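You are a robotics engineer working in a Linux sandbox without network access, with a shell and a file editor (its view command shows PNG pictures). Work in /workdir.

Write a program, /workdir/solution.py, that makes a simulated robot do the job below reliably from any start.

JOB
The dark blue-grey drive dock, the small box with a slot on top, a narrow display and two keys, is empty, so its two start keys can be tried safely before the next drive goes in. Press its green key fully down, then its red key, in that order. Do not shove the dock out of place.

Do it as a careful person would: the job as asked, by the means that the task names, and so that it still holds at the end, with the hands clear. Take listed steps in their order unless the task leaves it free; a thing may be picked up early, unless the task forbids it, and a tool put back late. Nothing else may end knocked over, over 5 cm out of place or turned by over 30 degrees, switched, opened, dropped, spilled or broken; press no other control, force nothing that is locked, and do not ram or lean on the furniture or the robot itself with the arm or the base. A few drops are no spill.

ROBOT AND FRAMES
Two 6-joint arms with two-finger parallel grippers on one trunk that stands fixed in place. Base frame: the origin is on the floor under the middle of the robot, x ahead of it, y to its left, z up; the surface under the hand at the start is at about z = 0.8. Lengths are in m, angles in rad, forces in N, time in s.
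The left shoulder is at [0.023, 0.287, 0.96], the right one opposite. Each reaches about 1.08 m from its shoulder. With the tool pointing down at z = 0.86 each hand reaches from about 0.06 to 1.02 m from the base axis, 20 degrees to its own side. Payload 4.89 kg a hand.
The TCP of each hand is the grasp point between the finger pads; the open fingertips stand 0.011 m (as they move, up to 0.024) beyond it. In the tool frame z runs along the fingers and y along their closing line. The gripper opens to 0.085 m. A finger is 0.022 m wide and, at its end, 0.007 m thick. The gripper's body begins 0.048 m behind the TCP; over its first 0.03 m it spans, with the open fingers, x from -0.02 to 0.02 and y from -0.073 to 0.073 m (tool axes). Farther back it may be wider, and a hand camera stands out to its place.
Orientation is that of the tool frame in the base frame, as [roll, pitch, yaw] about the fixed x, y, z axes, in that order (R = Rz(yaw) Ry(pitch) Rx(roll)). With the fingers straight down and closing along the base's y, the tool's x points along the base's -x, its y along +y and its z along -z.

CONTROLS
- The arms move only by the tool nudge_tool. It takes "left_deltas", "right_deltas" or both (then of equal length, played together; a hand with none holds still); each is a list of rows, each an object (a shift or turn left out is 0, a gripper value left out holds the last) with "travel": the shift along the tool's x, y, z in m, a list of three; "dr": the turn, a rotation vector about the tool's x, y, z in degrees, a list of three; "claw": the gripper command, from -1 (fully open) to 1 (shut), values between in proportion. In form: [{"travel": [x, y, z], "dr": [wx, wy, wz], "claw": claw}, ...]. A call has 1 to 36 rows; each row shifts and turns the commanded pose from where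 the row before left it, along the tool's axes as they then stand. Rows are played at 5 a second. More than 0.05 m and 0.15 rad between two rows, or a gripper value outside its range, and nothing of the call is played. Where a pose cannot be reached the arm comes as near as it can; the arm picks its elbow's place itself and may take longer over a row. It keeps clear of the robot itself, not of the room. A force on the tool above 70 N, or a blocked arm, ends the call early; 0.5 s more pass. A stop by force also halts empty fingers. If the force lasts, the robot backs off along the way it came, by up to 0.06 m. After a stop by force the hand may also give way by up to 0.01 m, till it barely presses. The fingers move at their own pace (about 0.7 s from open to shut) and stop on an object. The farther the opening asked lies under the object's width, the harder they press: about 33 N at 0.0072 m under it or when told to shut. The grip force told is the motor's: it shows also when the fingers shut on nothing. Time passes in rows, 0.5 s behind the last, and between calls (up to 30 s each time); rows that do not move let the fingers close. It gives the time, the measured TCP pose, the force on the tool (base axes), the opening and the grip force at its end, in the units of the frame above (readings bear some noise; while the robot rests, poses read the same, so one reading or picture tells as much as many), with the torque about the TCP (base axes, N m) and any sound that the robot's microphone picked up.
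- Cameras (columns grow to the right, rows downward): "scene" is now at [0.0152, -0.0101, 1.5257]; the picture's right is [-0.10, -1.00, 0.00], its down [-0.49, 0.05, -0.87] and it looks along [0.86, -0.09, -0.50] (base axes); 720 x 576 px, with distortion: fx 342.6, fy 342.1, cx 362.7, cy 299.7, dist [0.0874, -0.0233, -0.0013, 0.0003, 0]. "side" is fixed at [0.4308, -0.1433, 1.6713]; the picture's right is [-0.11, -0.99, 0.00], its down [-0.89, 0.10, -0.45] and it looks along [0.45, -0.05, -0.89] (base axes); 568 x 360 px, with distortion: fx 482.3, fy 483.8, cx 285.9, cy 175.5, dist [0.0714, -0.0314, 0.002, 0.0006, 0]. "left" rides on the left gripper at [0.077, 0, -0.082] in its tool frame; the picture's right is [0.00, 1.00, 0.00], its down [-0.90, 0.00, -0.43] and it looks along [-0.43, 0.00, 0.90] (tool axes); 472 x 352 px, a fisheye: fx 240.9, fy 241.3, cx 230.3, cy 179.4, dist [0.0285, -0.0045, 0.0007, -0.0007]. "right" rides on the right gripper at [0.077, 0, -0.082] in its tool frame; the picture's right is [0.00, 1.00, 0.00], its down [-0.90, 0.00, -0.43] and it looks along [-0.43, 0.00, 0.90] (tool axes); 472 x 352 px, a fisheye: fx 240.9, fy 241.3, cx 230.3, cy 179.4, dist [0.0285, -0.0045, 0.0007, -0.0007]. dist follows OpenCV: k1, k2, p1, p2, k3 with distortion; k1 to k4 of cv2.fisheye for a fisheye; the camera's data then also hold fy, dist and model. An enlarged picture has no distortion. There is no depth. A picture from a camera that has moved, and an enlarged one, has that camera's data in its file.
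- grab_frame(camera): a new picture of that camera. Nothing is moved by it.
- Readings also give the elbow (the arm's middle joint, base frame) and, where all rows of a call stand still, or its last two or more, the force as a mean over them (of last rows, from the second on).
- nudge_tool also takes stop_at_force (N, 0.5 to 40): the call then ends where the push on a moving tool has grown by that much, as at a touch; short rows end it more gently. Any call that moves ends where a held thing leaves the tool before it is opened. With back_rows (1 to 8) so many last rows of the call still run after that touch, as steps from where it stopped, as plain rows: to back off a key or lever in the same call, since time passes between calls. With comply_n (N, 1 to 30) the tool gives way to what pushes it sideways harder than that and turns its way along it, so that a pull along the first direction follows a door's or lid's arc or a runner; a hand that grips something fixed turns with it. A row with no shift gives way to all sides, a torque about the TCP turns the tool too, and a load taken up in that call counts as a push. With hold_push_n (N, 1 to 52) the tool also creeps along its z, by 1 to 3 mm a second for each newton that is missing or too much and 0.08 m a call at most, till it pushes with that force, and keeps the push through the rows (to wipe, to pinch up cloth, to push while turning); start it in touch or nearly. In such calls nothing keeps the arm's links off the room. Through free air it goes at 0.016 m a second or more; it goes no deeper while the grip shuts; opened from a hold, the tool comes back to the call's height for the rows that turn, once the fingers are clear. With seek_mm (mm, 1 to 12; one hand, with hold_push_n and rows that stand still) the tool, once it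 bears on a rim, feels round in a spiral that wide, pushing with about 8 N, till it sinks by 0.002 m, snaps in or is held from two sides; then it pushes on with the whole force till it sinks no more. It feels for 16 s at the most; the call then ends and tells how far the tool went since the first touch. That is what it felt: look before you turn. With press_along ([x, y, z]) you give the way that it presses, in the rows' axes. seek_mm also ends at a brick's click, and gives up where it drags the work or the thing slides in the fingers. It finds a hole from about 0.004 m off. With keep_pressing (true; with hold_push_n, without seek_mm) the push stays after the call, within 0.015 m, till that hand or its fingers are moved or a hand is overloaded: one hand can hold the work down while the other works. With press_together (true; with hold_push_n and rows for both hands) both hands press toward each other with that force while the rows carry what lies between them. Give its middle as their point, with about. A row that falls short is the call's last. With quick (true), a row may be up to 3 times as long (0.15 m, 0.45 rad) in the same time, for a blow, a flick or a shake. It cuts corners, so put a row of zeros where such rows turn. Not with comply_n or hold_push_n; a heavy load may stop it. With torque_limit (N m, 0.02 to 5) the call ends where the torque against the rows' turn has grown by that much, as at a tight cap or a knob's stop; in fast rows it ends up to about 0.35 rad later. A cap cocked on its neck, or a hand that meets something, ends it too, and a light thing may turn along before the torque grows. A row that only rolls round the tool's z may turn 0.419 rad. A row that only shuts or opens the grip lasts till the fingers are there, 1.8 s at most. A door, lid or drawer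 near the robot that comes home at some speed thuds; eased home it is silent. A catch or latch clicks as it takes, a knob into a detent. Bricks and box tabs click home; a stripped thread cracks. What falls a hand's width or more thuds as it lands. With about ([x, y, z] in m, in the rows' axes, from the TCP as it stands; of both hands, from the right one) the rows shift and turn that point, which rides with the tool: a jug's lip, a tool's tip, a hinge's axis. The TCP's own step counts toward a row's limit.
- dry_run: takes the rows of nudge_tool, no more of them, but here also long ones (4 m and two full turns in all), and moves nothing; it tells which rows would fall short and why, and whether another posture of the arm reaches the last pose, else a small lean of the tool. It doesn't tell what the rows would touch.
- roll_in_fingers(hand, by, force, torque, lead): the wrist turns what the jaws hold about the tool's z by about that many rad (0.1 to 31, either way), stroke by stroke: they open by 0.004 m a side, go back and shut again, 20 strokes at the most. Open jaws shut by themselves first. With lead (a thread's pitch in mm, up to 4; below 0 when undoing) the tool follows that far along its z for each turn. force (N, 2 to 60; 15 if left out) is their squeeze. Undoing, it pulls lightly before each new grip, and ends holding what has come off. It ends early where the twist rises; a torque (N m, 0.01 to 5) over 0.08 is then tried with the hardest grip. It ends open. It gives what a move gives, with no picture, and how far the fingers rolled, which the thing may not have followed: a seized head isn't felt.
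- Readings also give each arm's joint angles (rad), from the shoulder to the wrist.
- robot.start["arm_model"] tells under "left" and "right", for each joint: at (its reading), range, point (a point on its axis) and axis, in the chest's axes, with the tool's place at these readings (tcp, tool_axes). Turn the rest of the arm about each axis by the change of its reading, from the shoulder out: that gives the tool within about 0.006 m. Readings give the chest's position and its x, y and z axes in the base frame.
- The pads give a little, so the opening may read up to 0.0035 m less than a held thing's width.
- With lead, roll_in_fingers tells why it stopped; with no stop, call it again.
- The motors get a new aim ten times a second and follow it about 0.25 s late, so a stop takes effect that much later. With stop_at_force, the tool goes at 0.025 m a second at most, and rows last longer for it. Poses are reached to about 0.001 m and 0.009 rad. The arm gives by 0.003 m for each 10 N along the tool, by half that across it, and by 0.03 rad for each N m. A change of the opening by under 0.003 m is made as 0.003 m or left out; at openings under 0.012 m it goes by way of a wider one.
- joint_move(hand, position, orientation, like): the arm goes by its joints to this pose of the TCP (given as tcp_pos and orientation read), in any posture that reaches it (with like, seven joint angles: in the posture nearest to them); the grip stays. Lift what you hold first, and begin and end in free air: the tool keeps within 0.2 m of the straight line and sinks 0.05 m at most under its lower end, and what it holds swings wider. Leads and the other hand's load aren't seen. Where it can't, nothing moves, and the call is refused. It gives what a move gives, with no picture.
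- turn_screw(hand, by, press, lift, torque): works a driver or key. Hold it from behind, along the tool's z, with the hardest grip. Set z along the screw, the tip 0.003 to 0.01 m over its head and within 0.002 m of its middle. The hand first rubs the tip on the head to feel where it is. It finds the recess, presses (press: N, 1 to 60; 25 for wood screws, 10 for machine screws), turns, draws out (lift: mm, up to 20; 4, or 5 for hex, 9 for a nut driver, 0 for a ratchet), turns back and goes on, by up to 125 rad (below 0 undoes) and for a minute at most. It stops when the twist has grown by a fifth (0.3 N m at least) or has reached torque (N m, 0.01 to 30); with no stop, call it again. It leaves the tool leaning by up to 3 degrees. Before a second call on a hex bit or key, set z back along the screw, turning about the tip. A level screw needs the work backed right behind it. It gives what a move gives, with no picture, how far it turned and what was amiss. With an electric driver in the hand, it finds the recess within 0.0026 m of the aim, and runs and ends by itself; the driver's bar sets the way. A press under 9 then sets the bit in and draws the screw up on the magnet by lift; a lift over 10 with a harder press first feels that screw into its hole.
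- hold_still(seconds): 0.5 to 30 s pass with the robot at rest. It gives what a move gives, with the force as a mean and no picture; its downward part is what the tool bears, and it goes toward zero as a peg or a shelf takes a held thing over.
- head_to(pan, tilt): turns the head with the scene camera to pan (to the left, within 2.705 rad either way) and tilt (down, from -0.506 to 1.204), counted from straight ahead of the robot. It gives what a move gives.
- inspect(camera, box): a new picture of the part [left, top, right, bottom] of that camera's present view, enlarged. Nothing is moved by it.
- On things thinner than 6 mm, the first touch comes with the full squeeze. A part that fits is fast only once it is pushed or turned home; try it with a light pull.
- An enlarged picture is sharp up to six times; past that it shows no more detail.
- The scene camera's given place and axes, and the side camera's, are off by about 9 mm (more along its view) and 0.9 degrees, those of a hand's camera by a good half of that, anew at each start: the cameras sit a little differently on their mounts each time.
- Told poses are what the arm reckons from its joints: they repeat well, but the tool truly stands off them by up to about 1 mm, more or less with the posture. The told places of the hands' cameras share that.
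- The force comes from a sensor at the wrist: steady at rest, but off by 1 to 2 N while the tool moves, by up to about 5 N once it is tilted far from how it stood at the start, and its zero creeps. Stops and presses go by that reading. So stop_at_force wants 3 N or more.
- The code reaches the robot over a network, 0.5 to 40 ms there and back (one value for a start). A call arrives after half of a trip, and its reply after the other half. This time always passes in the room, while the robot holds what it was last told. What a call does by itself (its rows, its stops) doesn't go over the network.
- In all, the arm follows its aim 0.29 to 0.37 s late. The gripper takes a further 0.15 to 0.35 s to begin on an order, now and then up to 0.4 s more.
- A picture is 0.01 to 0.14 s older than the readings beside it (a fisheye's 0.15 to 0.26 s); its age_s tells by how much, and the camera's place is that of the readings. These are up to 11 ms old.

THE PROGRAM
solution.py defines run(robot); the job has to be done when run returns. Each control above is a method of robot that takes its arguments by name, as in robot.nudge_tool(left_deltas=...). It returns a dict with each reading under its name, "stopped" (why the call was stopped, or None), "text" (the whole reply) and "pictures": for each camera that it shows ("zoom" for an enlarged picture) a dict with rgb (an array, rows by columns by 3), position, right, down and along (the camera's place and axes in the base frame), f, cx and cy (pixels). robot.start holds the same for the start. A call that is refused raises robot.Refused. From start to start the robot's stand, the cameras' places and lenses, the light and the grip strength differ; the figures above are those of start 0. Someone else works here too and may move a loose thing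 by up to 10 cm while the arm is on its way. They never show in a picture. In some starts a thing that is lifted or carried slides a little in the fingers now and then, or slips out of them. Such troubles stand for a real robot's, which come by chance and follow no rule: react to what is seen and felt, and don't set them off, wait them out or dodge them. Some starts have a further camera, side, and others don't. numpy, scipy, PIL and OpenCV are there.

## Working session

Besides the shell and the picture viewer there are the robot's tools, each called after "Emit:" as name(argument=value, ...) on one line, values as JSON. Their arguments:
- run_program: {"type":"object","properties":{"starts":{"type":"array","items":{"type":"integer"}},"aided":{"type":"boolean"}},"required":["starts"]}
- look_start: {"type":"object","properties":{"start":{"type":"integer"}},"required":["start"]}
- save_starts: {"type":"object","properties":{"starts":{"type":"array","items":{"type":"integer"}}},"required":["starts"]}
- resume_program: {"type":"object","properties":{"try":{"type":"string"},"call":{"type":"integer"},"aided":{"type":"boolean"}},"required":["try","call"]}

Start 0 reads:
time: 0.0
left_tcp_pos: [0.5413, 0.1467, 1.0714]
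left_orientation: [3.141, 0.002, -3.141]
left_contact_force: [0.0, 0.0, 0.0]
left_moment: [0.0, 0.0, 0.0]
left_grip_width: 0.0851
left_gripper_force: 0.0
left_joint angles: [0.272, 0.12, 0.0, 1.627, 1.749, 1.571, 0.272]
left_elbow: [0.1069, 0.3999, 1.382]
right_tcp_pos: [0.6629, -0.3366, 1.0327]
right_orientation: [-3.141, 0.0, 3.141]
right_contact_force: [0.0, 0.0, 0.0]
right_moment: [0.0, 0.0, 0.0]
right_grip_width: 0.0851
right_gripper_force: 0.0
right_joint angles: [-0.084, 0.271, 0.0, 1.545, 1.815, 1.571, -0.084]
right_elbow: [0.1742, -0.4229, 1.37]
chest position: [0.0001, 0.0001, 0.96]
chest axes: [[1.0, -0.0002, 0.0], [0.0002, 1.0, 0.0], [0.0, 0.0, 1.0]]
head pan, tilt: [-0.099, 0.52]
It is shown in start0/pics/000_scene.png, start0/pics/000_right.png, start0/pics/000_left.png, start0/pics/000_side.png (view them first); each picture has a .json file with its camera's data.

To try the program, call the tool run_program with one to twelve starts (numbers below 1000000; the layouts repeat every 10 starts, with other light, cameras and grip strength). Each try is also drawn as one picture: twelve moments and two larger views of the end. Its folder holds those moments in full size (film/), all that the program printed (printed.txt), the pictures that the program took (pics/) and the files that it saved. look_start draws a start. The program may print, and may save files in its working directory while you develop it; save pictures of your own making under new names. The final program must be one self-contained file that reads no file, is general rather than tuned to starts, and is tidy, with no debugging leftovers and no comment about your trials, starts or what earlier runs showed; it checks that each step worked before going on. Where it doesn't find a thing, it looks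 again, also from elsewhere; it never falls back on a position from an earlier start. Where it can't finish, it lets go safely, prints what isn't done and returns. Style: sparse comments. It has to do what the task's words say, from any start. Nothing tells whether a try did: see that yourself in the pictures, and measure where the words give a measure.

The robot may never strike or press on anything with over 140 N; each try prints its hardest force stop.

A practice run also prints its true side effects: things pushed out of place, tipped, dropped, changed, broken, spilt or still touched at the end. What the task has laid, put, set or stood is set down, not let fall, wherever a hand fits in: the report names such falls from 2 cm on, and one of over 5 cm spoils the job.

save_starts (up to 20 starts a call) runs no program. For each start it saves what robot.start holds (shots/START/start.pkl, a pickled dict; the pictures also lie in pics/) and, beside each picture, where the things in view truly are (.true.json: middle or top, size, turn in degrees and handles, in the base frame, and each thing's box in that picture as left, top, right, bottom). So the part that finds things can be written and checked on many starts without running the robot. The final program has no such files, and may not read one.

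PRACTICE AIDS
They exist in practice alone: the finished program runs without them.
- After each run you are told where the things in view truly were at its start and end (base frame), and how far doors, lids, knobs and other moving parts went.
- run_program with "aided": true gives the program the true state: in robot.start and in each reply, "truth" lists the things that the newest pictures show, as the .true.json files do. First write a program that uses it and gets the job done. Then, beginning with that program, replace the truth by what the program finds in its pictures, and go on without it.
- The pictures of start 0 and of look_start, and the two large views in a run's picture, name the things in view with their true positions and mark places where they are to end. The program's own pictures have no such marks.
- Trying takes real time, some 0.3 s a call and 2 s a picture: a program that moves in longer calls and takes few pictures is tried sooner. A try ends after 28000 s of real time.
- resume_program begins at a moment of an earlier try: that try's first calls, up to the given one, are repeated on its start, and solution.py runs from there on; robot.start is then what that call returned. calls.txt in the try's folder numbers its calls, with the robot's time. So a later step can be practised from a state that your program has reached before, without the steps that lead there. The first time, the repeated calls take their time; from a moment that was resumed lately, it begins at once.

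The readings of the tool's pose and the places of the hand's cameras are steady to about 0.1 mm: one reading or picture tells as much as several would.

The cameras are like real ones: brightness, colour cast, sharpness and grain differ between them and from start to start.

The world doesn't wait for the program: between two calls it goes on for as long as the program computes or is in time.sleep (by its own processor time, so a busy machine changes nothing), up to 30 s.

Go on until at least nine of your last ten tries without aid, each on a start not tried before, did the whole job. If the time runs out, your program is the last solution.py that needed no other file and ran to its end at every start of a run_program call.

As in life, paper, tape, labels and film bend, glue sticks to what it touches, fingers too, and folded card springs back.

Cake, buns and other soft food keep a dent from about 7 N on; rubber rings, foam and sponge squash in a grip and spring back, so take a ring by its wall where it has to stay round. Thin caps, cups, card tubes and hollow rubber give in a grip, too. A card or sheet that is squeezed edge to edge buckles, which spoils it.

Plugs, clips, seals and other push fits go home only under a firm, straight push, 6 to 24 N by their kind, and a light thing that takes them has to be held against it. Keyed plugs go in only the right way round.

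```bash
cd /workdir; ls -laR . | head -50; cat start0/pics/*.json; nproc; free -g; python3 -V
```

```text
.:
total 16
drwxr-xr-x  4 agent agent 4096 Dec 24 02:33 .
drwxr-xr-x 22 root  root  4096 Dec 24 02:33 ..
drwxr-xr-x  2 agent agent 4096 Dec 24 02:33 pics
drwxr-xr-x  3 agent agent 4096 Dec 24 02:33 start0

./pics:
total 8
drwxr-xr-x 2 agent agent 4096 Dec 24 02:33 .
drwxr-xr-x 4 agent agent 4096 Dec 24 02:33 ..

./start0:
total 12
drwxr-xr-x 3 agent agent 4096 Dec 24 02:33 .
drwxr-xr-x 4 agent agent 4096 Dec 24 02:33 ..
drwxr-xr-x 2 agent agent 4096 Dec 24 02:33 pics

./start0/pics:
total 1380
drwxr-xr-x 2 agent agent   4096 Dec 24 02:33 .
drwxr-xr-x 3 agent agent   4096 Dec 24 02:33 ..
-rw-r--r-- 1 agent agent    274 Jan  1  1970 000_left.json
-rw-r--r-- 1 agent agent 248519 Jan  1  1970 000_left.png
-rw-r--r-- 1 agent agent    272 Jan  1  1970 000_right.json
-rw-r--r-- 1 agent agent 267493 Jan  1  1970 000_right.png
-rw-r--r-- 1 agent agent    278 Jan  1  1970 000_scene.json
-rw-r--r-- 1 agent agent 532219 Jan  1  1970 000_scene.png
-rw-r--r-- 1 agent agent    275 Jan  1  1970 000_side.json
-rw-r--r-- 1 agent agent 332760 Jan  1  1970 000_side.png
{"position": [0.4645, 0.1471, 1.1531], "right": [0.0007, 1.0, -0.0005], "down": [0.9025, -0.0005, 0.4308], "along": [0.4308, -0.0007, -0.9025], "f": 240.9, "cx": 230.3, "cy": 179.4, "fy": 241.3, "dist": [0.0285, -0.0045, 0.0007, -0.0007], "model": "fisheye", "age_s": 0.228}{"position": [0.5861, -0.3368, 1.1143], "right": [0.0012, 1.0, -0.0001], "down": [0.903, -0.001, 0.4295], "along": [0.4295, -0.0006, -0.903], "f": 240.9, "cx": 230.3, "cy": 179.4, "fy": 241.3, "dist": [0.0285, -0.0045, 0.0007, -0.0007], "model": "fisheye", "age_s": 0.219}{"position": [0.0152, -0.0101, 1.5257], "right": [-0.0993, -0.9951, 0.0], "down":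 [-0.4941, 0.0493, -0.868], "along": [0.8637, -0.0862, -0.4966], "f": 342.6, "cx": 362.7, "cy": 299.7, "fy": 342.1, "dist": [0.0874, -0.0233, -0.0013, 0.0003, 0], "model": "radial", "age_s": 0.021}{"position": [0.4308, -0.1433, 1.6713], "right": [-0.1131, -0.9936, 0.0], "down": [-0.8868, 0.1009, -0.451], "along": [0.4481, -0.051, -0.8925], "f": 482.3, "cx": 285.9, "cy": 175.5, "fy": 483.8, "dist": [0.0714, -0.0314, 0.002, 0.0006, 0], "model": "radial", "age_s": 0.053}2
               total        used        free      shared  buff/cache   available
Mem:               3           0           3           0           0           3
Swap:              0           0           0
Python 3.13.15
```

View /workdir/start0/pics/000_scene.png

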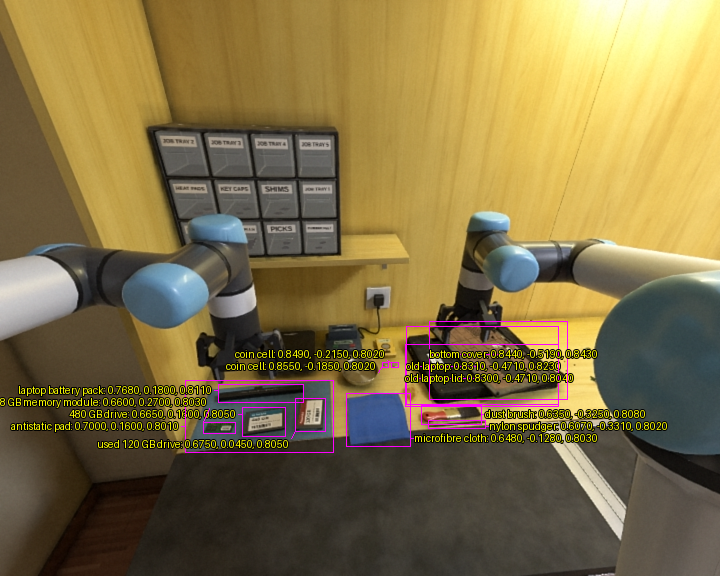

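View /workdir/start0/pics/000_right.png

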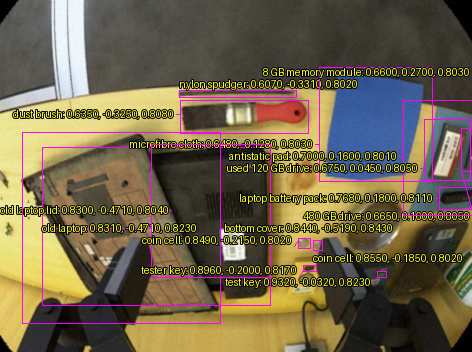

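View /workdir/start0/pics/000_left.png

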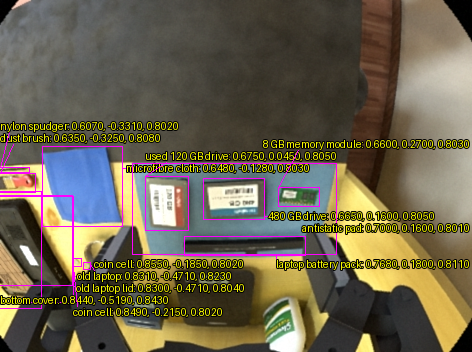

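View /workdir/start0/pics/000_side.png

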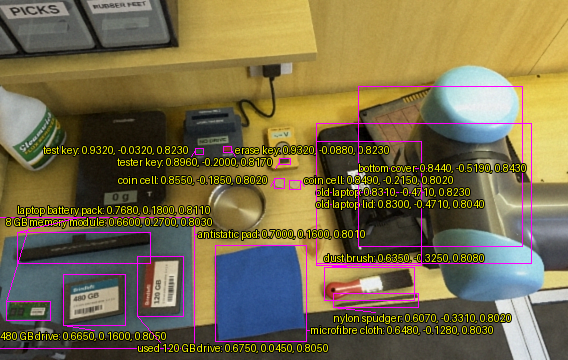

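Emit:
save_starts(starts=[0,1,2,3,4,5,6,7,8,9,10,11,12,13,14,15,16,17,18,19])

```text
shots/0: start.pkl, pics/000_scene.true.json, pics/000_right.true.json, pics/000_left.true.json, pics/000_side.true.json
shots/1: start.pkl, pics/000_scene.true.json, pics/000_right.true.json, pics/000_left.true.json, pics/000_side.true.json
shots/2: start.pkl, pics/000_scene.true.json, pics/000_right.true.json, pics/000_left.true.json, pics/000_side.true.json
shots/3: start.pkl, pics/000_scene.true.json, pics/000_right.true.json, pics/000_left.true.json, pics/000_side.true.json
shots/4: start.pkl, pics/000_scene.true.json, pics/000_right.true.json, pics/000_left.true.json, pics/000_side.true.json
shots/5: start.pkl, pics/000_scene.true.json, pics/000_right.true.json, pics/000_left.true.json, pics/000_side.true.json
shots/6: start.pkl, pics/000_scene.true.json, pics/000_right.true.json, pics/000_left.true.json, pics/000_side.true.json
shots/7: start.pkl, pics/000_scene.true.json, pics/000_right.true.json, pics/000_left.true.json, pics/000_side.true.json
shots/8: start.pkl, pics/000_scene.true.json, pics/000_right.true.json, pics/000_left.true.json, pics/000_side.true.json
shots/9: start.pkl, pics/000_scene.true.json, pics/000_right.true.json, pics/000_left.true.json, pics/000_side.true.json
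shots/10: start.pkl, pics/000_scene.true.json, pics/000_right.true.json, pics/000_left.true.json, pics/000_side.true.json
shots/11: start.pkl, pics/000_scene.true.json, pics/000_right.true.json, pics/000_left.true.json, pics/000_side.true.json
shots/12: start.pkl, pics/000_scene.true.json, pics/000_right.true.json, pics/000_left.true.json, pics/000_side.true.json
shots/13: start.pkl, pics/000_scene.true.json, pics/000_right.true.json, pics/000_left.true.json, pics/000_side.true.json
shots/14: start.pkl, pics/000_scene.true.json, pics/000_right.true.json, pics/000_left.true.json, pics/000_side.true.json
shots/15: start.pkl, pics/000_scene.true.json, pics/000_right.true.json, pics/000_left.true.json, pics/000_side.true.json
shots/16: start.pkl, pics/000_scene.true.json, pics/000_right.true.json, pics/000_left.true.json, pics/000_side.true.json
shots/17: start.pkl, pics/000_scene.true.json, pics/000_right.true.json, pics/000_left.true.json, pics/000_side.true.json
shots/18: start.pkl, pics/000_scene.true.json, pics/000_right.true.json, pics/000_left.true.json, pics/000_side.true.json
shots/19: start.pkl, pics/000_scene.true.json, pics/000_right.true.json, pics/000_left.true.json, pics/000_side.true.json
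```

```bash
cd /workdir; ls shots/0 shots/0/pics; cat shots/0/pics/000_side.true.json; echo; python3 -c "
import pickle
s=pickle.load(open('shots/0/start.pkl','rb'))
for k,v in s.items():
    if k=='pictures':
        for c,p in v.items(): print(c,{a:(b.shape if a=='rgb' else b) for a,b in p.items()})
    else: print(k,':',v)
"; pip list 2>/dev/null
```

```text
shots/0:
pics
start.pkl

shots/0/pics:
000_left.json
000_left.png
000_left.true.json
000_right.json
000_right.png
000_right.true.json
000_scene.json
000_scene.png
000_scene.true.json
000_side.json
000_side.png
000_side.true.json
{"time_s": 0.0, "things": [{"name": "test key", "centre": [0.932, -0.032, 0.823], "handles": [[0.932, -0.032, 0.825]], "moves": "slides", "axis": [0.0, 0.0, -1.0], "now": -0.0, "shut_open": [0.0, 0.002], "box": [195, 148, 203, 154]}, {"name": "erase key", "centre": [0.932, -0.088, 0.823], "handles": [[0.932, -0.088, 0.825]], "moves": "slides", "axis": [0.0, 0.0, -1.0], "now": -0.0, "shut_open": [0.0, 0.002], "box": [223, 146, 231, 152]}, {"name": "dust brush", "centre": [0.635, -0.325, 0.808], "size": [0.155, 0.03, 0.016], "yaw": -86.0, "tilt": 0, "foot_top_z": [0.8, 0.816], "handles": [[0.632, -0.279, 0.808]], "box": [324, 267, 414, 300]}, {"name": "nylon spudger", "centre": [0.607, -0.331, 0.802], "size": [0.151, 0.007, 0.005], "yaw": -89.0, "tilt": 0, "foot_top_z": [0.8, 0.805], "box": [333, 293, 418, 307]}, {"name": "old laptop", "centre": [0.831, -0.471, 0.823], "size": [0.376, 0.275, 0.03], "yaw": -85.0, "tilt": 0, "foot_top_z": [0.808, 0.838], "box": [316, 123, 531, 263]}, {"name": "480 GB drive", "centre": [0.665, 0.16, 0.805], "size": [0.1, 0.07, 0.007], "yaw": -86.0, "tilt": 0, "foot_top_z": [0.802, 0.809], "box": [63, 274, 125, 325]}, {"name": "microfibre cloth", "centre": [0.648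, -0.128, 0.803], "corners": [[0.722, -0.2, 0.803], [0.719, -0.053, 0.803], [0.571, -0.052, 0.803], [0.574, -0.2, 0.803]], "top_z": 0.805, "own_corners": [[0.571, -0.052, 0.803], [0.574, -0.2, 0.803], [0.722, -0.2, 0.803], [0.719, -0.053, 0.803]], "lies_open": 1.0, "box": [215, 245, 306, 341]}, {"name": "old laptop lid", "centre": [0.83, -0.471, 0.804], "handles": [[0.692, -0.483, 0.804]], "moves": "turns", "axis": [0.09, -1.0, 0.0], "pivot": [0.963, -0.459, 0.808], "now": -0.0, "shut_open": [0.0, 130.0], "box": [316, 141, 421, 265]}, {"name": "antistatic pad", "centre": [0.7, 0.16, 0.801], "size": [0.34, 0.2, 0.002], "yaw": -90.0, "tilt": 0, "foot_top_z": [0.8, 0.802], "box": [-4, 217, 194, 348]}, {"name": "used 120 GB drive", "centre": [0.675, 0.045, 0.805], "size": [0.1, 0.07, 0.007], "yaw": -4.0, "tilt": 0, "foot_top_z": [0.802, 0.809], "box": [137, 256, 183, 316]}, {"name": "bottom cover", "centre": [0.844, -0.519, 0.843], "size": [0.344, 0.24, 0.01], "yaw": -165.0, "tilt": 180, "foot_top_z": [0.837, 0.849], "box": [358, 86, 522, 246]}, {"name": "8 GB memory module", "centre": [0.66, 0.27, 0.803], "size": [0.068, 0.03, 0.002], "yaw": -96.0, "tilt": 0, "foot_top_z": [0.802, 0.804], "box": [6, 301, 50, 320]}, {"name": "coin cell", "centre": [0.849, -0.215, 0.802], "size": [0.02, 0.02, 0.003], "yaw": -40.0, "tilt": 0, "foot_top_z": [0.8, 0.803], "box": [289, 180, 300, 189]}, {"name": "coin cell", "centre": [0.855, -0.185, 0.802], "size": [0.02, 0.02, 0.003], "yaw": -90.0, "tilt": 0, "foot_top_z": [0.8, 0.803], "box": [274, 178, 284, 188]}, {"name": "laptop battery pack", "centre": [0.768, 0.18, 0.811], "size": [0.226, 0.035, 0.018], "yaw": -88.0, "tilt": 0, "foot_top_z": [0.802, 0.82], "box": [17, 232, 150, 263]}, {"name": "tester key", "centre": [0.896, -0.2, 0.817],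 "handles": [[0.896, -0.2, 0.819]], "moves": "slides", "axis": [0.0, 0.0, -1.0], "now": -0.0, "shut_open": [0.0, 0.002], "box": [279, 158, 290, 164]}]}
stopped : None
text : time: 0.0
left_tcp_pos: [0.5413, 0.1467, 1.0714]
left_orientation: [3.141, 0.002, -3.141]
left_contact_force: [0.0, 0.0, 0.0]
left_moment: [0.0, 0.0, 0.0]
left_grip_width: 0.0851
left_gripper_force: 0.0
left_joint angles: [0.272, 0.12, 0.0, 1.627, 1.749, 1.571, 0.272]
left_elbow: [0.1069, 0.3999, 1.382]
right_tcp_pos: [0.6629, -0.3366, 1.0327]
right_orientation: [-3.141, 0.0, 3.141]
right_contact_force: [0.0, 0.0, 0.0]
right_moment: [0.0, 0.0, 0.0]
right_grip_width: 0.0851
right_gripper_force: 0.0
right_joint angles: [-0.084, 0.271, 0.0, 1.545, 1.815, 1.571, -0.084]
right_elbow: [0.1742, -0.4229, 1.37]
chest position: [0.0001, 0.0001, 0.96]
chest axes: [[1.0, -0.0002, 0.0], [0.0002, 1.0, 0.0], [0.0, 0.0, 1.0]]
head pan, tilt: [-0.099, 0.52]
time : 0.0
left_tcp_pos : [0.5413, 0.1467, 1.0714]
left_orientation : [3.141, 0.002, -3.141]
left_contact_force : [0.0, 0.0, 0.0]
left_moment : [0.0, 0.0, 0.0]
left_grip_width : 0.0851
left_gripper_force : 0.0
left_joint angles : [0.272, 0.12, 0.0, 1.627, 1.749, 1.571, 0.272]
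left_elbow : [0.1069, 0.3999, 1.382]
right_tcp_pos : [0.6629, -0.3366, 1.0327]
right_orientation : [-3.141, 0.0, 3.141]
right_contact_force : [0.0, 0.0, 0.0]
right_moment : [0.0, 0.0, 0.0]
right_grip_width : 0.0851
right_gripper_force : 0.0
right_joint angles : [-0.084, 0.271, 0.0, 1.545, 1.815, 1.571, -0.084]
right_elbow : [0.1742, -0.4229, 1.37]
chest position : [0.0001, 0.0001, 0.96]
chest axes : [[1.0, -0.0002, 0.0], [0.0002, 1.0, 0.0], [0.0, 0.0, 1.0]]
head pan, tilt : [-0.099, 0.52]
scene {'position': array([ 0.0152, -0.0101,  1.5257]), 'right': array([-0.0993, -0.9951,  0.    ]), 'down': array([-0.4941,  0.0493, -0.868 ]), 'along': array([ 0.8637, -0.0862, -0.4966]), 'f': 342.6, 'cx': 362.7, 'cy': 299.7, 'fy': 342.1, 'dist': array([ 0.0874, -0.0233, -0.0013,  0.0003,  0.    ]), 'model': 'radial', 'age_s': 0.021, 'rgb': (576, 720, 3)}
right {'position': array([ 0.5861, -0.3368,  1.1143]), 'right': array([ 1.2e-03,  1.0e+00, -1.0e-04]), 'down': array([ 0.903 , -0.001 ,  0.4295]), 'along': array([ 4.295e-01, -6.000e-04, -9.030e-01]), 'f': 240.9, 'cx': 230.3, 'cy': 179.4, 'fy': 241.3, 'dist': array([ 0.0285, -0.0045,  0.0007, -0.0007]), 'model': 'fisheye', 'age_s': 0.219, 'rgb': (352, 472, 3)}
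left {'position': array([0.4645, 0.1471, 1.1531]), 'right': array([ 7.e-04,  1.e+00, -5.e-04]), 'down': array([ 9.025e-01, -5.000e-04,  4.308e-01]), 'along': array([ 4.308e-01, -7.000e-04, -9.025e-01]), 'f': 240.9, 'cx': 230.3, 'cy': 179.4, 'fy': 241.3, 'dist': array([ 0.0285, -0.0045,  0.0007, -0.0007]), 'model': 'fisheye', 'age_s': 0.228, 'rgb': (352, 472, 3)}
side {'position': array([ 0.4308, -0.1433,  1.6713]), 'right': array([-0.1131, -0.9936,  0.    ]), 'down': array([-0.8868,  0.1009, -0.451 ]), 'along': array([ 0.4481, -0.051 , -0.8925]), 'f': 482.3, 'cx': 285.9, 'cy': 175.5, 'fy': 483.8, 'dist': array([ 0.0714, -0.0314,  0.002 ,  0.0006,  0.    ]), 'model': 'radial', 'age_s': 0.053, 'rgb': (360, 568, 3)}
arm_model : {'left': {'at': [0.27157, 0.11956, 0.0, 1.62734, 1.7483, 1.5708, 0.27157], 'range': [[-2.96706, 2.96706], [-1.65806, 1.95477], [0.0, 0.0], [0.03491, 2.86234], [-1.15192, 4.76475], [-2.96706, 2.96706], [-3.05433, 3.05433]], 'point': [[0.06, 0.42, 0.0], [0.023, 0.2871, 0.0], [0.023, 0.2871, 0.0], [0.107, 0.3996, 0.422], [0.4788, 0.2961, 0.3532], [0.4447, 0.1738, 0.3532], [0.5411, 0.1469, 0.2533]], 'axis': [[0.0, 0.0, -1.0], [0.2683, 0.9633, 0.0], [0.0, 0.0, 0.0], [0.2683, 0.9633, 0.0], [-0.2683, -0.9633, 0.0], [0.9633, -0.2683, 0.0012], [-0.0012, 0.0003, 1.0]], 'slides': [False, False, False, False, False, False, False], 'tcp': [0.5413, 0.1469, 0.1113], 'tool_axes': [[-1.0, 0.0001, -0.0012], [0.0001, 1.0, -0.0003], [0.0012, -0.0003, -1.0]]}, 'right': {'at': [-0.0843, 0.27053, 0.0, 1.54479, 1.81514, 1.57097, -0.08378], 'range': [[-2.96706, 2.96706], [-1.65806, 1.95477], [0.0, 0.0], [0.03491, 2.86234], [-1.15192, 4.76475], [-2.96706, 2.96706], [-3.05433, 3.05433]], 'point': [[0.06, -0.42, 0.0], [0.0716, -0.2825, 0.0], [0.0716, -0.2825, 0.0], [0.1737, -0.4226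, 0.4095], [0.5527, -0.4546, 0.3147], [0.5634, -0.3281, 0.3147], [0.6631, -0.3365, 0.2147]], 'axis': [[0.0, 0.0, 1.0], [0.0842, 0.9964, 0.0], [0.0, 0.0, 0.0], [0.0842, 0.9964, 0.0], [-0.0842, -0.9964, 0.0], [-0.9964, 0.0842, 0.0001], [-0.0002, -0.0001, -1.0]], 'slides': [False, False, False, False, False, False, False], 'tcp': [0.663, -0.3365, 0.0726], 'tool_axes': [[-1.0, 0.0005, 0.0002], [0.0005, 1.0, -0.0001], [-0.0002, -0.0001, -1.0]]}}
```

```bash
cd /workdir; python3 -c "
import pickle,json,glob
for i in range(20):
    s=pickle.load(open(f'shots/{i}/start.pkl','rb'))
    print(i,list(s['pictures']),[p['rgb'].shape for p in s['pictures'].values()],s['left_tcp_pos'],s['right_tcp_pos'],s['left_orientation'],s['right_orientation'], s['pictures']['scene']['position'])
    seen={}
    for f in glob.glob(f'shots/{i}/pics/*.true.json'):
        d=json.load(open(f))
        for t in (d if isinstance(d,list) else d.get('things',d)):
            if 'key' in t['name'] or 'dock' in t['name']: seen[t['name']]={k:v for k,v in t.items() if k!='box'}
    for k in sorted(seen): print('    ',seen[k])
"
```

```text
0 ['scene', 'right', 'left', 'side'] [(576, 720, 3), (352, 472, 3), (352, 472, 3), (360, 568, 3)] [0.5413, 0.1467, 1.0714] [0.6629, -0.3366, 1.0327] [3.141, 0.002, -3.141] [-3.141, 0.0, 3.141] [ 0.0152 -0.0101  1.5257]
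     {'name': 'erase key', 'centre': [0.932, -0.088, 0.823], 'handles': [[0.932, -0.088, 0.825]], 'moves': 'slides', 'axis': [0.0, 0.0, -1.0], 'now': -0.0, 'shut_open': [0.0, 0.002]}
     {'name': 'test key', 'centre': [0.932, -0.032, 0.823], 'handles': [[0.932, -0.032, 0.825]], 'moves': 'slides', 'axis': [0.0, 0.0, -1.0], 'now': -0.0, 'shut_open': [0.0, 0.002]}
     {'name': 'tester key', 'centre': [0.896, -0.2, 0.817], 'handles': [[0.896, -0.2, 0.819]], 'moves': 'slides', 'axis': [0.0, 0.0, -1.0], 'now': -0.0, 'shut_open': [0.0, 0.002]}
1 ['scene', 'right', 'left', 'side'] [(576, 720, 3), (352, 472, 3), (352, 472, 3), (360, 568, 3)] [0.4833, 0.2841, 1.0077] [0.5779, -0.2154, 1.1061] [-3.141, 0.0, -3.141] [-3.14, -0.002, 3.142] [6.0000e-04 7.0000e-03 1.4947e+00]
     {'name': 'erase key', 'centre': [0.882, 0.012, 0.823], 'handles': [[0.882, 0.012, 0.825]], 'moves': 'slides', 'axis': [0.0, 0.0, -1.0], 'now': -0.0, 'shut_open': [0.0, 0.002]}
     {'name': 'test key', 'centre': [0.882, 0.068, 0.823], 'handles': [[0.882, 0.068, 0.825]], 'moves': 'slides', 'axis': [0.0, 0.0, -1.0], 'now': -0.0, 'shut_open': [0.0, 0.002]}
2 ['scene', 'right', 'left', 'side'] [(576, 720, 3), (352, 472, 3), (352, 472, 3), (360, 568, 3)] [0.5079, 0.2362, 1.0816] [0.5459, -0.2347, 1.0412] [3.142, 0.0, -3.141] [3.142, -0.002, 3.142] [ 0.0175 -0.0277  1.5156]
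     {'name': 'erase key', 'centre': [0.882, -0.038, 0.823], 'handles': [[0.882, -0.038, 0.825]], 'moves': 'slides', 'axis': [0.0, 0.0, -1.0], 'now': -0.0, 'shut_open': [0.0, 0.002]}
     {'name': 'test key', 'centre': [0.882, 0.018, 0.823], 'handles': [[0.882, 0.018, 0.825]], 'moves': 'slides', 'axis': [0.0, 0.0, -1.0], 'now': -0.0, 'shut_open': [0.0, 0.002]}
     {'name': 'tester key', 'centre': [0.846, -0.15, 0.817], 'handles': [[0.846, -0.15, 0.819]], 'moves': 'slides', 'axis': [0.0, 0.0, -1.0], 'now': -0.0, 'shut_open': [0.0, 0.002]}
3 ['scene', 'right', 'left', 'side'] [(576, 720, 3), (352, 472, 3), (352, 472, 3), (360, 568, 3)] [0.5428, 0.1438, 1.0056] [0.5017, -0.2504, 1.0698] [-3.141, 0.002, -3.14] [3.142, 0.0, 3.14] [-1.4000e-03  3.3000e-03  1.4917e+00]
     {'name': 'erase key', 'centre': [0.932, -0.088, 0.823], 'handles': [[0.932, -0.088, 0.825]], 'moves': 'slides', 'axis': [0.0, 0.0, -1.0], 'now': -0.0, 'shut_open': [0.0, 0.002]}
     {'name': 'test key', 'centre': [0.932, -0.032, 0.823], 'handles': [[0.932, -0.032, 0.825]], 'moves': 'slides', 'axis': [0.0, 0.0, -1.0], 'now': -0.0, 'shut_open': [0.0, 0.002]}
4 ['scene', 'right', 'left', 'side'] [(576, 720, 3), (352, 472, 3), (352, 472, 3), (360, 568, 3)] [0.5089, 0.2346, 1.0349] [0.6456, -0.2018, 1.0266] [-3.14, 0.0, -3.142] [3.141, 0.0, -3.142] [0.0088 0.0383 1.5278]
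     {'name': 'erase key', 'centre': [0.882, 0.012, 0.823], 'handles': [[0.882, 0.012, 0.825]], 'moves': 'slides', 'axis': [0.0, 0.0, -1.0], 'now': -0.0, 'shut_open': [0.0, 0.002]}
     {'name': 'test key', 'centre': [0.882, 0.068, 0.823], 'handles': [[0.882, 0.068, 0.825]], 'moves': 'slides', 'axis': [0.0, 0.0, -1.0], 'now': -0.0, 'shut_open': [0.0, 0.002]}
     {'name': 'tester key', 'centre': [0.846, -0.1, 0.817], 'handles': [[0.846, -0.1, 0.819]], 'moves': 'slides', 'axis': [0.0, 0.0, -1.0], 'now': -0.0, 'shut_open': [0.0, 0.002]}
5 ['scene', 'right', 'left', 'side'] [(576, 720, 3), (352, 472, 3), (352, 472, 3), (360, 568, 3)] [0.5189, 0.2112, 1.1017] [0.6321, -0.3518, 1.1004] [3.141, -0.002, -3.142] [-3.141, 0.0, 3.141] [ 0.0107 -0.0072  1.5127]
     {'name': 'erase key', 'centre': [0.882, -0.038, 0.823], 'handles': [[0.882, -0.038, 0.825]], 'moves': 'slides', 'axis': [0.0, 0.0, -1.0], 'now': -0.0, 'shut_open': [0.0, 0.002]}
     {'name': 'test key', 'centre': [0.882, 0.018, 0.823], 'handles': [[0.882, 0.018, 0.825]], 'moves': 'slides', 'axis': [0.0, 0.0, -1.0], 'now': -0.0, 'shut_open': [0.0, 0.002]}
6 ['scene', 'right', 'left', 'side'] [(576, 720, 3), (352, 472, 3), (352, 472, 3), (360, 568, 3)] [0.5221, 0.2035, 1.0354] [0.6785, -0.3705, 1.0507] [3.141, 0.0, -3.142] [-3.14, 0.0, -3.141] [ 0.0018 -0.0413  1.5129]
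     {'name': 'erase key', 'centre': [0.932, -0.088, 0.823], 'handles': [[0.932, -0.088, 0.825]], 'moves': 'slides', 'axis': [0.0, 0.0, -1.0], 'now': -0.0, 'shut_open': [0.0, 0.002]}
     {'name': 'test key', 'centre': [0.932, -0.032, 0.823], 'handles': [[0.932, -0.032, 0.825]], 'moves': 'slides', 'axis': [0.0, 0.0, -1.0], 'now': -0.0, 'shut_open': [0.0, 0.002]}
     {'name': 'tester key', 'centre': [0.896, -0.2, 0.817], 'handles': [[0.896, -0.2, 0.819]], 'moves': 'slides', 'axis': [0.0, 0.0, -1.0], 'now': -0.0, 'shut_open': [0.0, 0.002]}
7 ['scene', 'right', 'left', 'side'] [(576, 720, 3), (352, 472, 3), (352, 472, 3), (360, 568, 3)] [0.4866, 0.2778, 1.0219] [0.592, -0.229, 1.0234] [-3.141, -0.002, -3.141] [3.142, 0.0, -3.142] [1.5000e-03 6.0000e-04 1.4955e+00]
     {'name': 'erase key', 'centre': [0.882, 0.012, 0.823], 'handles': [[0.882, 0.012, 0.825]], 'moves': 'slides', 'axis': [0.0, 0.0, -1.0], 'now': -0.0, 'shut_open': [0.0, 0.002]}
     {'name': 'test key', 'centre': [0.882, 0.068, 0.823], 'handles': [[0.882, 0.068, 0.825]], 'moves': 'slides', 'axis': [0.0, 0.0, -1.0], 'now': -0.0, 'shut_open': [0.0, 0.002]}
     {'name': 'tester key', 'centre': [0.846, -0.1, 0.817], 'handles': [[0.846, -0.1, 0.819]], 'moves': 'slides', 'axis': [0.0, 0.0, -1.0], 'now': -0.0, 'shut_open': [0.0, 0.002]}
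8 ['scene', 'right', 'left', 'side'] [(576, 720, 3), (352, 472, 3), (352, 472, 3), (360, 568, 3)] [0.4999, 0.2543, 1.0268] [0.5427, -0.2634, 1.0524] [-3.141, 0.001, -3.141] [-3.142, 0.0, 3.141] [-1.000e-03 -2.240e-02  1.496e+00]
     {'name': 'erase key', 'centre': [0.882, -0.038, 0.823], 'handles': [[0.882, -0.038, 0.825]], 'moves': 'slides', 'axis': [0.0, 0.0, -1.0], 'now': -0.0, 'shut_open': [0.0, 0.002]}
     {'name': 'test key', 'centre': [0.882, 0.018, 0.823], 'handles': [[0.882, 0.018, 0.825]], 'moves': 'slides', 'axis': [0.0, 0.0, -1.0], 'now': -0.0, 'shut_open': [0.0, 0.002]}
9 ['scene', 'right', 'left', 'side'] [(576, 720, 3), (352, 472, 3), (352, 472, 3), (360, 568, 3)] [0.5394, 0.1549, 1.1068] [0.5797, -0.2401, 1.0595] [-3.141, 0.0, -3.14] [3.142, 0.0, 3.141] [ 0.0088 -0.0292  1.5183]
     {'name': 'erase key', 'centre': [0.932, -0.088, 0.823], 'handles': [[0.932, -0.088, 0.825]], 'moves': 'slides', 'axis': [0.0, 0.0, -1.0], 'now': -0.0, 'shut_open': [0.0, 0.002]}
     {'name': 'test key', 'centre': [0.932, -0.032, 0.823], 'handles': [[0.932, -0.032, 0.825]], 'moves': 'slides', 'axis': [0.0, 0.0, -1.0], 'now': -0.0, 'shut_open': [0.0, 0.002]}
     {'name': 'tester key', 'centre': [0.896, -0.2, 0.817], 'handles': [[0.896, -0.2, 0.819]], 'moves': 'slides', 'axis': [0.0, 0.0, -1.0], 'now': -0.0, 'shut_open': [0.0, 0.002]}
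10 ['scene', 'right', 'left', 'side'] [(576, 720, 3), (352, 472, 3), (352, 472, 3), (360, 568, 3)] [0.5437, 0.1352, 1.1137] [0.5588, -0.2711, 1.0933] [3.142, 0.0, 3.141] [-3.141, 0.0, 3.142] [0.0058 0.0123 1.5038]
     {'name': 'erase key', 'centre': [0.932, -0.088, 0.823], 'handles': [[0.932, -0.088, 0.825]], 'moves': 'slides', 'axis': [0.0, 0.0, -1.0], 'now': -0.0, 'shut_open': [0.0, 0.002]}
     {'name': 'spare key cap', 'centre': [0.928, 0.199, 1.27], 'size': [0.016, 0.015, 0.002], 'yaw': -70.0, 'tilt': 0, 'foot_top_z': [1.269, 1.271]}
     {'name': 'test key', 'centre': [0.932, -0.032, 0.823], 'handles': [[0.932, -0.032, 0.825]], 'moves': 'slides', 'axis': [0.0, 0.0, -1.0], 'now': -0.0, 'shut_open': [0.0, 0.002]}
11 ['scene', 'right', 'left', 'side'] [(576, 720, 3), (352, 472, 3), (352, 472, 3), (360, 568, 3)] [0.5007, 0.2522, 1.0917] [0.6406, -0.2879, 1.0233] [3.141, 0.0, 3.14] [3.141, 0.0, 3.14] [0.0156 0.0139 1.5289]
     {'name': 'erase key', 'centre': [0.882, 0.012, 0.823], 'handles': [[0.882, 0.012, 0.825]], 'moves': 'slides', 'axis': [0.0, 0.0, -1.0], 'now': -0.0, 'shut_open': [0.0, 0.002]}
     {'name': 'test key', 'centre': [0.882, 0.068, 0.823], 'handles': [[0.882, 0.068, 0.825]], 'moves': 'slides', 'axis': [0.0, 0.0, -1.0], 'now': -0.0, 'shut_open': [0.0, 0.002]}
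     {'name': 'tester key', 'centre': [0.846, -0.1, 0.817], 'handles': [[0.846, -0.1, 0.819]], 'moves': 'slides', 'axis': [0.0, 0.0, -1.0], 'now': -0.0, 'shut_open': [0.0, 0.002]}
12 ['scene', 'right', 'left', 'side'] [(576, 720, 3), (352, 472, 3), (352, 472, 3), (360, 568, 3)] [0.5637, 0.2854, 1.0211] [0.6807, -0.357, 1.027] [3.141, 0.0, 3.14] [-3.136, 0.002, 3.142] [-1.100e-03  1.640e-02  1.494e+00]
     {'name': 'erase key', 'centre': [0.882, -0.038, 0.823], 'handles': [[0.882, -0.038, 0.825]], 'moves': 'slides', 'axis': [0.0, 0.0, -1.0], 'now': -0.0, 'shut_open': [0.0, 0.002]}
     {'name': 'test key', 'centre': [0.882, 0.018, 0.823], 'handles': [[0.882, 0.018, 0.825]], 'moves': 'slides', 'axis': [0.0, 0.0, -1.0], 'now': -0.0, 'shut_open': [0.0, 0.002]}
     {'name': 'tester key', 'centre': [0.846, -0.15, 0.817], 'handles': [[0.846, -0.15, 0.819]], 'moves': 'slides', 'axis': [0.0, 0.0, -1.0], 'now': -0.0, 'shut_open': [0.0, 0.002]}
13 ['scene', 'right', 'left', 'side'] [(576, 720, 3), (352, 472, 3), (352, 472, 3), (360, 568, 3)] [0.5444, 0.1325, 1.0177] [0.6287, -0.36, 1.0748] [-3.142, 0.0, -3.141] [-3.14, 0.0, -3.142] [ 0.0122 -0.0335  1.535 ]
     {'name': 'erase key', 'centre': [0.932, -0.088, 0.823], 'handles': [[0.932, -0.088, 0.825]], 'moves': 'slides', 'axis': [0.0, 0.0, -1.0], 'now': -0.0, 'shut_open': [0.0, 0.002]}
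     {'name': 'test key', 'centre': [0.932, -0.032, 0.823], 'handles': [[0.932, -0.032, 0.825]], 'moves': 'slides', 'axis': [0.0, 0.0, -1.0], 'now': -0.0, 'shut_open': [0.0, 0.002]}
14 ['scene', 'right', 'left', 'side'] [(576, 720, 3), (352, 472, 3), (352, 472, 3), (360, 568, 3)] [0.5964, 0.2709, 1.0267] [0.5392, -0.1523, 1.0989] [3.142, 0.0, 3.141] [3.14, 0.0, -3.142] [ 0.     -0.0152  1.4954]
     {'name': 'erase key', 'centre': [0.882, 0.012, 0.823], 'handles': [[0.882, 0.012, 0.825]], 'moves': 'slides', 'axis': [0.0, 0.0, -1.0], 'now': -0.0, 'shut_open': [0.0, 0.002]}
     {'name': 'test key', 'centre': [0.882, 0.068, 0.823], 'handles': [[0.882, 0.068, 0.825]], 'moves': 'slides', 'axis': [0.0, 0.0, -1.0], 'now': -0.0, 'shut_open': [0.0, 0.002]}
15 ['scene', 'right', 'left', 'side'] [(576, 720, 3), (352, 472, 3), (352, 472, 3), (360, 568, 3)] [0.4976, 0.2584, 1.0483] [0.7017, -0.3909, 1.014] [3.141, 0.0, -3.141] [-3.14, 0.002, -3.14] [ 0.0022 -0.0309  1.5056]
     {'name': 'erase key', 'centre': [0.882, -0.038, 0.823], 'handles': [[0.882, -0.038, 0.825]], 'moves': 'slides', 'axis': [0.0, 0.0, -1.0], 'now': -0.0, 'shut_open': [0.0, 0.002]}
     {'name': 'test key', 'centre': [0.882, 0.018, 0.823], 'handles': [[0.882, 0.018, 0.825]], 'moves': 'slides', 'axis': [0.0, 0.0, -1.0], 'now': -0.0, 'shut_open': [0.0, 0.002]}
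     {'name': 'tester key', 'centre': [0.846, -0.15, 0.817], 'handles': [[0.846, -0.15, 0.819]], 'moves': 'slides', 'axis': [0.0, 0.0, -1.0], 'now': -0.0, 'shut_open': [0.0, 0.002]}
16 ['scene', 'right', 'left', 'side'] [(576, 720, 3), (352, 472, 3), (352, 472, 3), (360, 568, 3)] [0.5441, 0.1355, 1.0963] [0.5989, -0.3529, 1.0214] [3.142, 0.0, 3.142] [3.141, -0.001, -3.141] [0.0016 0.0114 1.4966]
     {'name': 'erase key', 'centre': [0.932, -0.088, 0.823], 'handles': [[0.932, -0.088, 0.825]], 'moves': 'slides', 'axis': [0.0, 0.0, -1.0], 'now': -0.0, 'shut_open': [0.0, 0.002]}
     {'name': 'test key', 'centre': [0.932, -0.032, 0.823], 'handles': [[0.932, -0.032, 0.825]], 'moves': 'slides', 'axis': [0.0, 0.0, -1.0], 'now': -0.0, 'shut_open': [0.0, 0.002]}
17 ['scene', 'right', 'left', 'side'] [(576, 720, 3), (352, 472, 3), (352, 472, 3), (360, 568, 3)] [0.5176, 0.2165, 1.0339] [0.5741, -0.2259, 1.1131] [3.141, 0.002, -3.141] [-3.14, 0.0, 3.138] [ 2.0000e-04 -7.7000e-03  1.4942e+00]
     {'name': 'erase key', 'centre': [0.882, 0.012, 0.823], 'handles': [[0.882, 0.012, 0.825]], 'moves': 'slides', 'axis': [0.0, 0.0, -1.0], 'now': -0.0, 'shut_open': [0.0, 0.002]}
     {'name': 'test key', 'centre': [0.882, 0.068, 0.823], 'handles': [[0.882, 0.068, 0.825]], 'moves': 'slides', 'axis': [0.0, 0.0, -1.0], 'now': -0.0, 'shut_open': [0.0, 0.002]}
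18 ['scene', 'right', 'left', 'side'] [(576, 720, 3), (352, 472, 3), (352, 472, 3), (360, 568, 3)] [0.5166, 0.2171, 1.0523] [0.5638, -0.2427, 1.0768] [-3.141, 0.0, 3.142] [-3.141, 0.0, -3.141] [0.0053 0.0196 1.5052]
     {'name': 'erase key', 'centre': [0.882, -0.038, 0.823], 'handles': [[0.882, -0.038, 0.825]], 'moves': 'slides', 'axis': [0.0, 0.0, -1.0], 'now': -0.0, 'shut_open': [0.0, 0.002]}
     {'name': 'test key', 'centre': [0.882, 0.018, 0.823], 'handles': [[0.882, 0.018, 0.825]], 'moves': 'slides', 'axis': [0.0, 0.0, -1.0], 'now': -0.0, 'shut_open': [0.0, 0.002]}
19 ['scene', 'right', 'left', 'side'] [(576, 720, 3), (352, 472, 3), (352, 472, 3), (360, 568, 3)] [0.5386, 0.155, 1.0379] [0.5671, -0.3318, 1.0818] [3.141, 0.0, -3.142] [-3.141, 0.0, 3.142] [ 0.01   -0.0052  1.5109]
     {'name': 'erase key', 'centre': [0.932, -0.088, 0.823], 'handles': [[0.932, -0.088, 0.825]], 'moves': 'slides', 'axis': [0.0, 0.0, -1.0], 'now': -0.0, 'shut_open': [0.0, 0.002]}
     {'name': 'test key', 'centre': [0.932, -0.032, 0.823], 'handles': [[0.932, -0.032, 0.825]], 'moves': 'slides', 'axis': [0.0, 0.0, -1.0], 'now': -0.0, 'shut_open': [0.0, 0.002]}
```

```bash
cd /workdir; mkdir -p dev; cat > dev/mont.py <<'E'
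import pickle,numpy as np,cv2,sys
def load(i): return pickle.load(open(f'/workdir/shots/{i}/start.pkl','rb'))
def grid(ims,n):
    h=max(i.shape[0] for i in ims); w=max(i.shape[1] for i in ims)
    ims=[cv2.copyMakeBorder(i,0,h-i.shape[0],0,w-i.shape[1],cv2.BORDER_CONSTANT) for i in ims]
    while len(ims)%n: ims.append(np.zeros_like(ims[0]))
    return np.vstack([np.hstack(ims[k:k+n]) for k in range(0,len(ims),n)])
def save(f,im): cv2.imwrite(f,im[...,::-1])
if __name__=='__main__':
    save('dev/m_side.png',grid([load(i)['pictures']['side']['rgb'] for i in range(12)],3))
    save('dev/m_scene.png',grid([load(i)['pictures']['scene']['rgb'] for i in range(1,7)],3))
    save('dev/m_scene2.png',grid([load(i)['pictures']['scene']['rgb'] for i in range(7,13)],3))
E
python3 dev/mont.py
```

```text
(no output)
```

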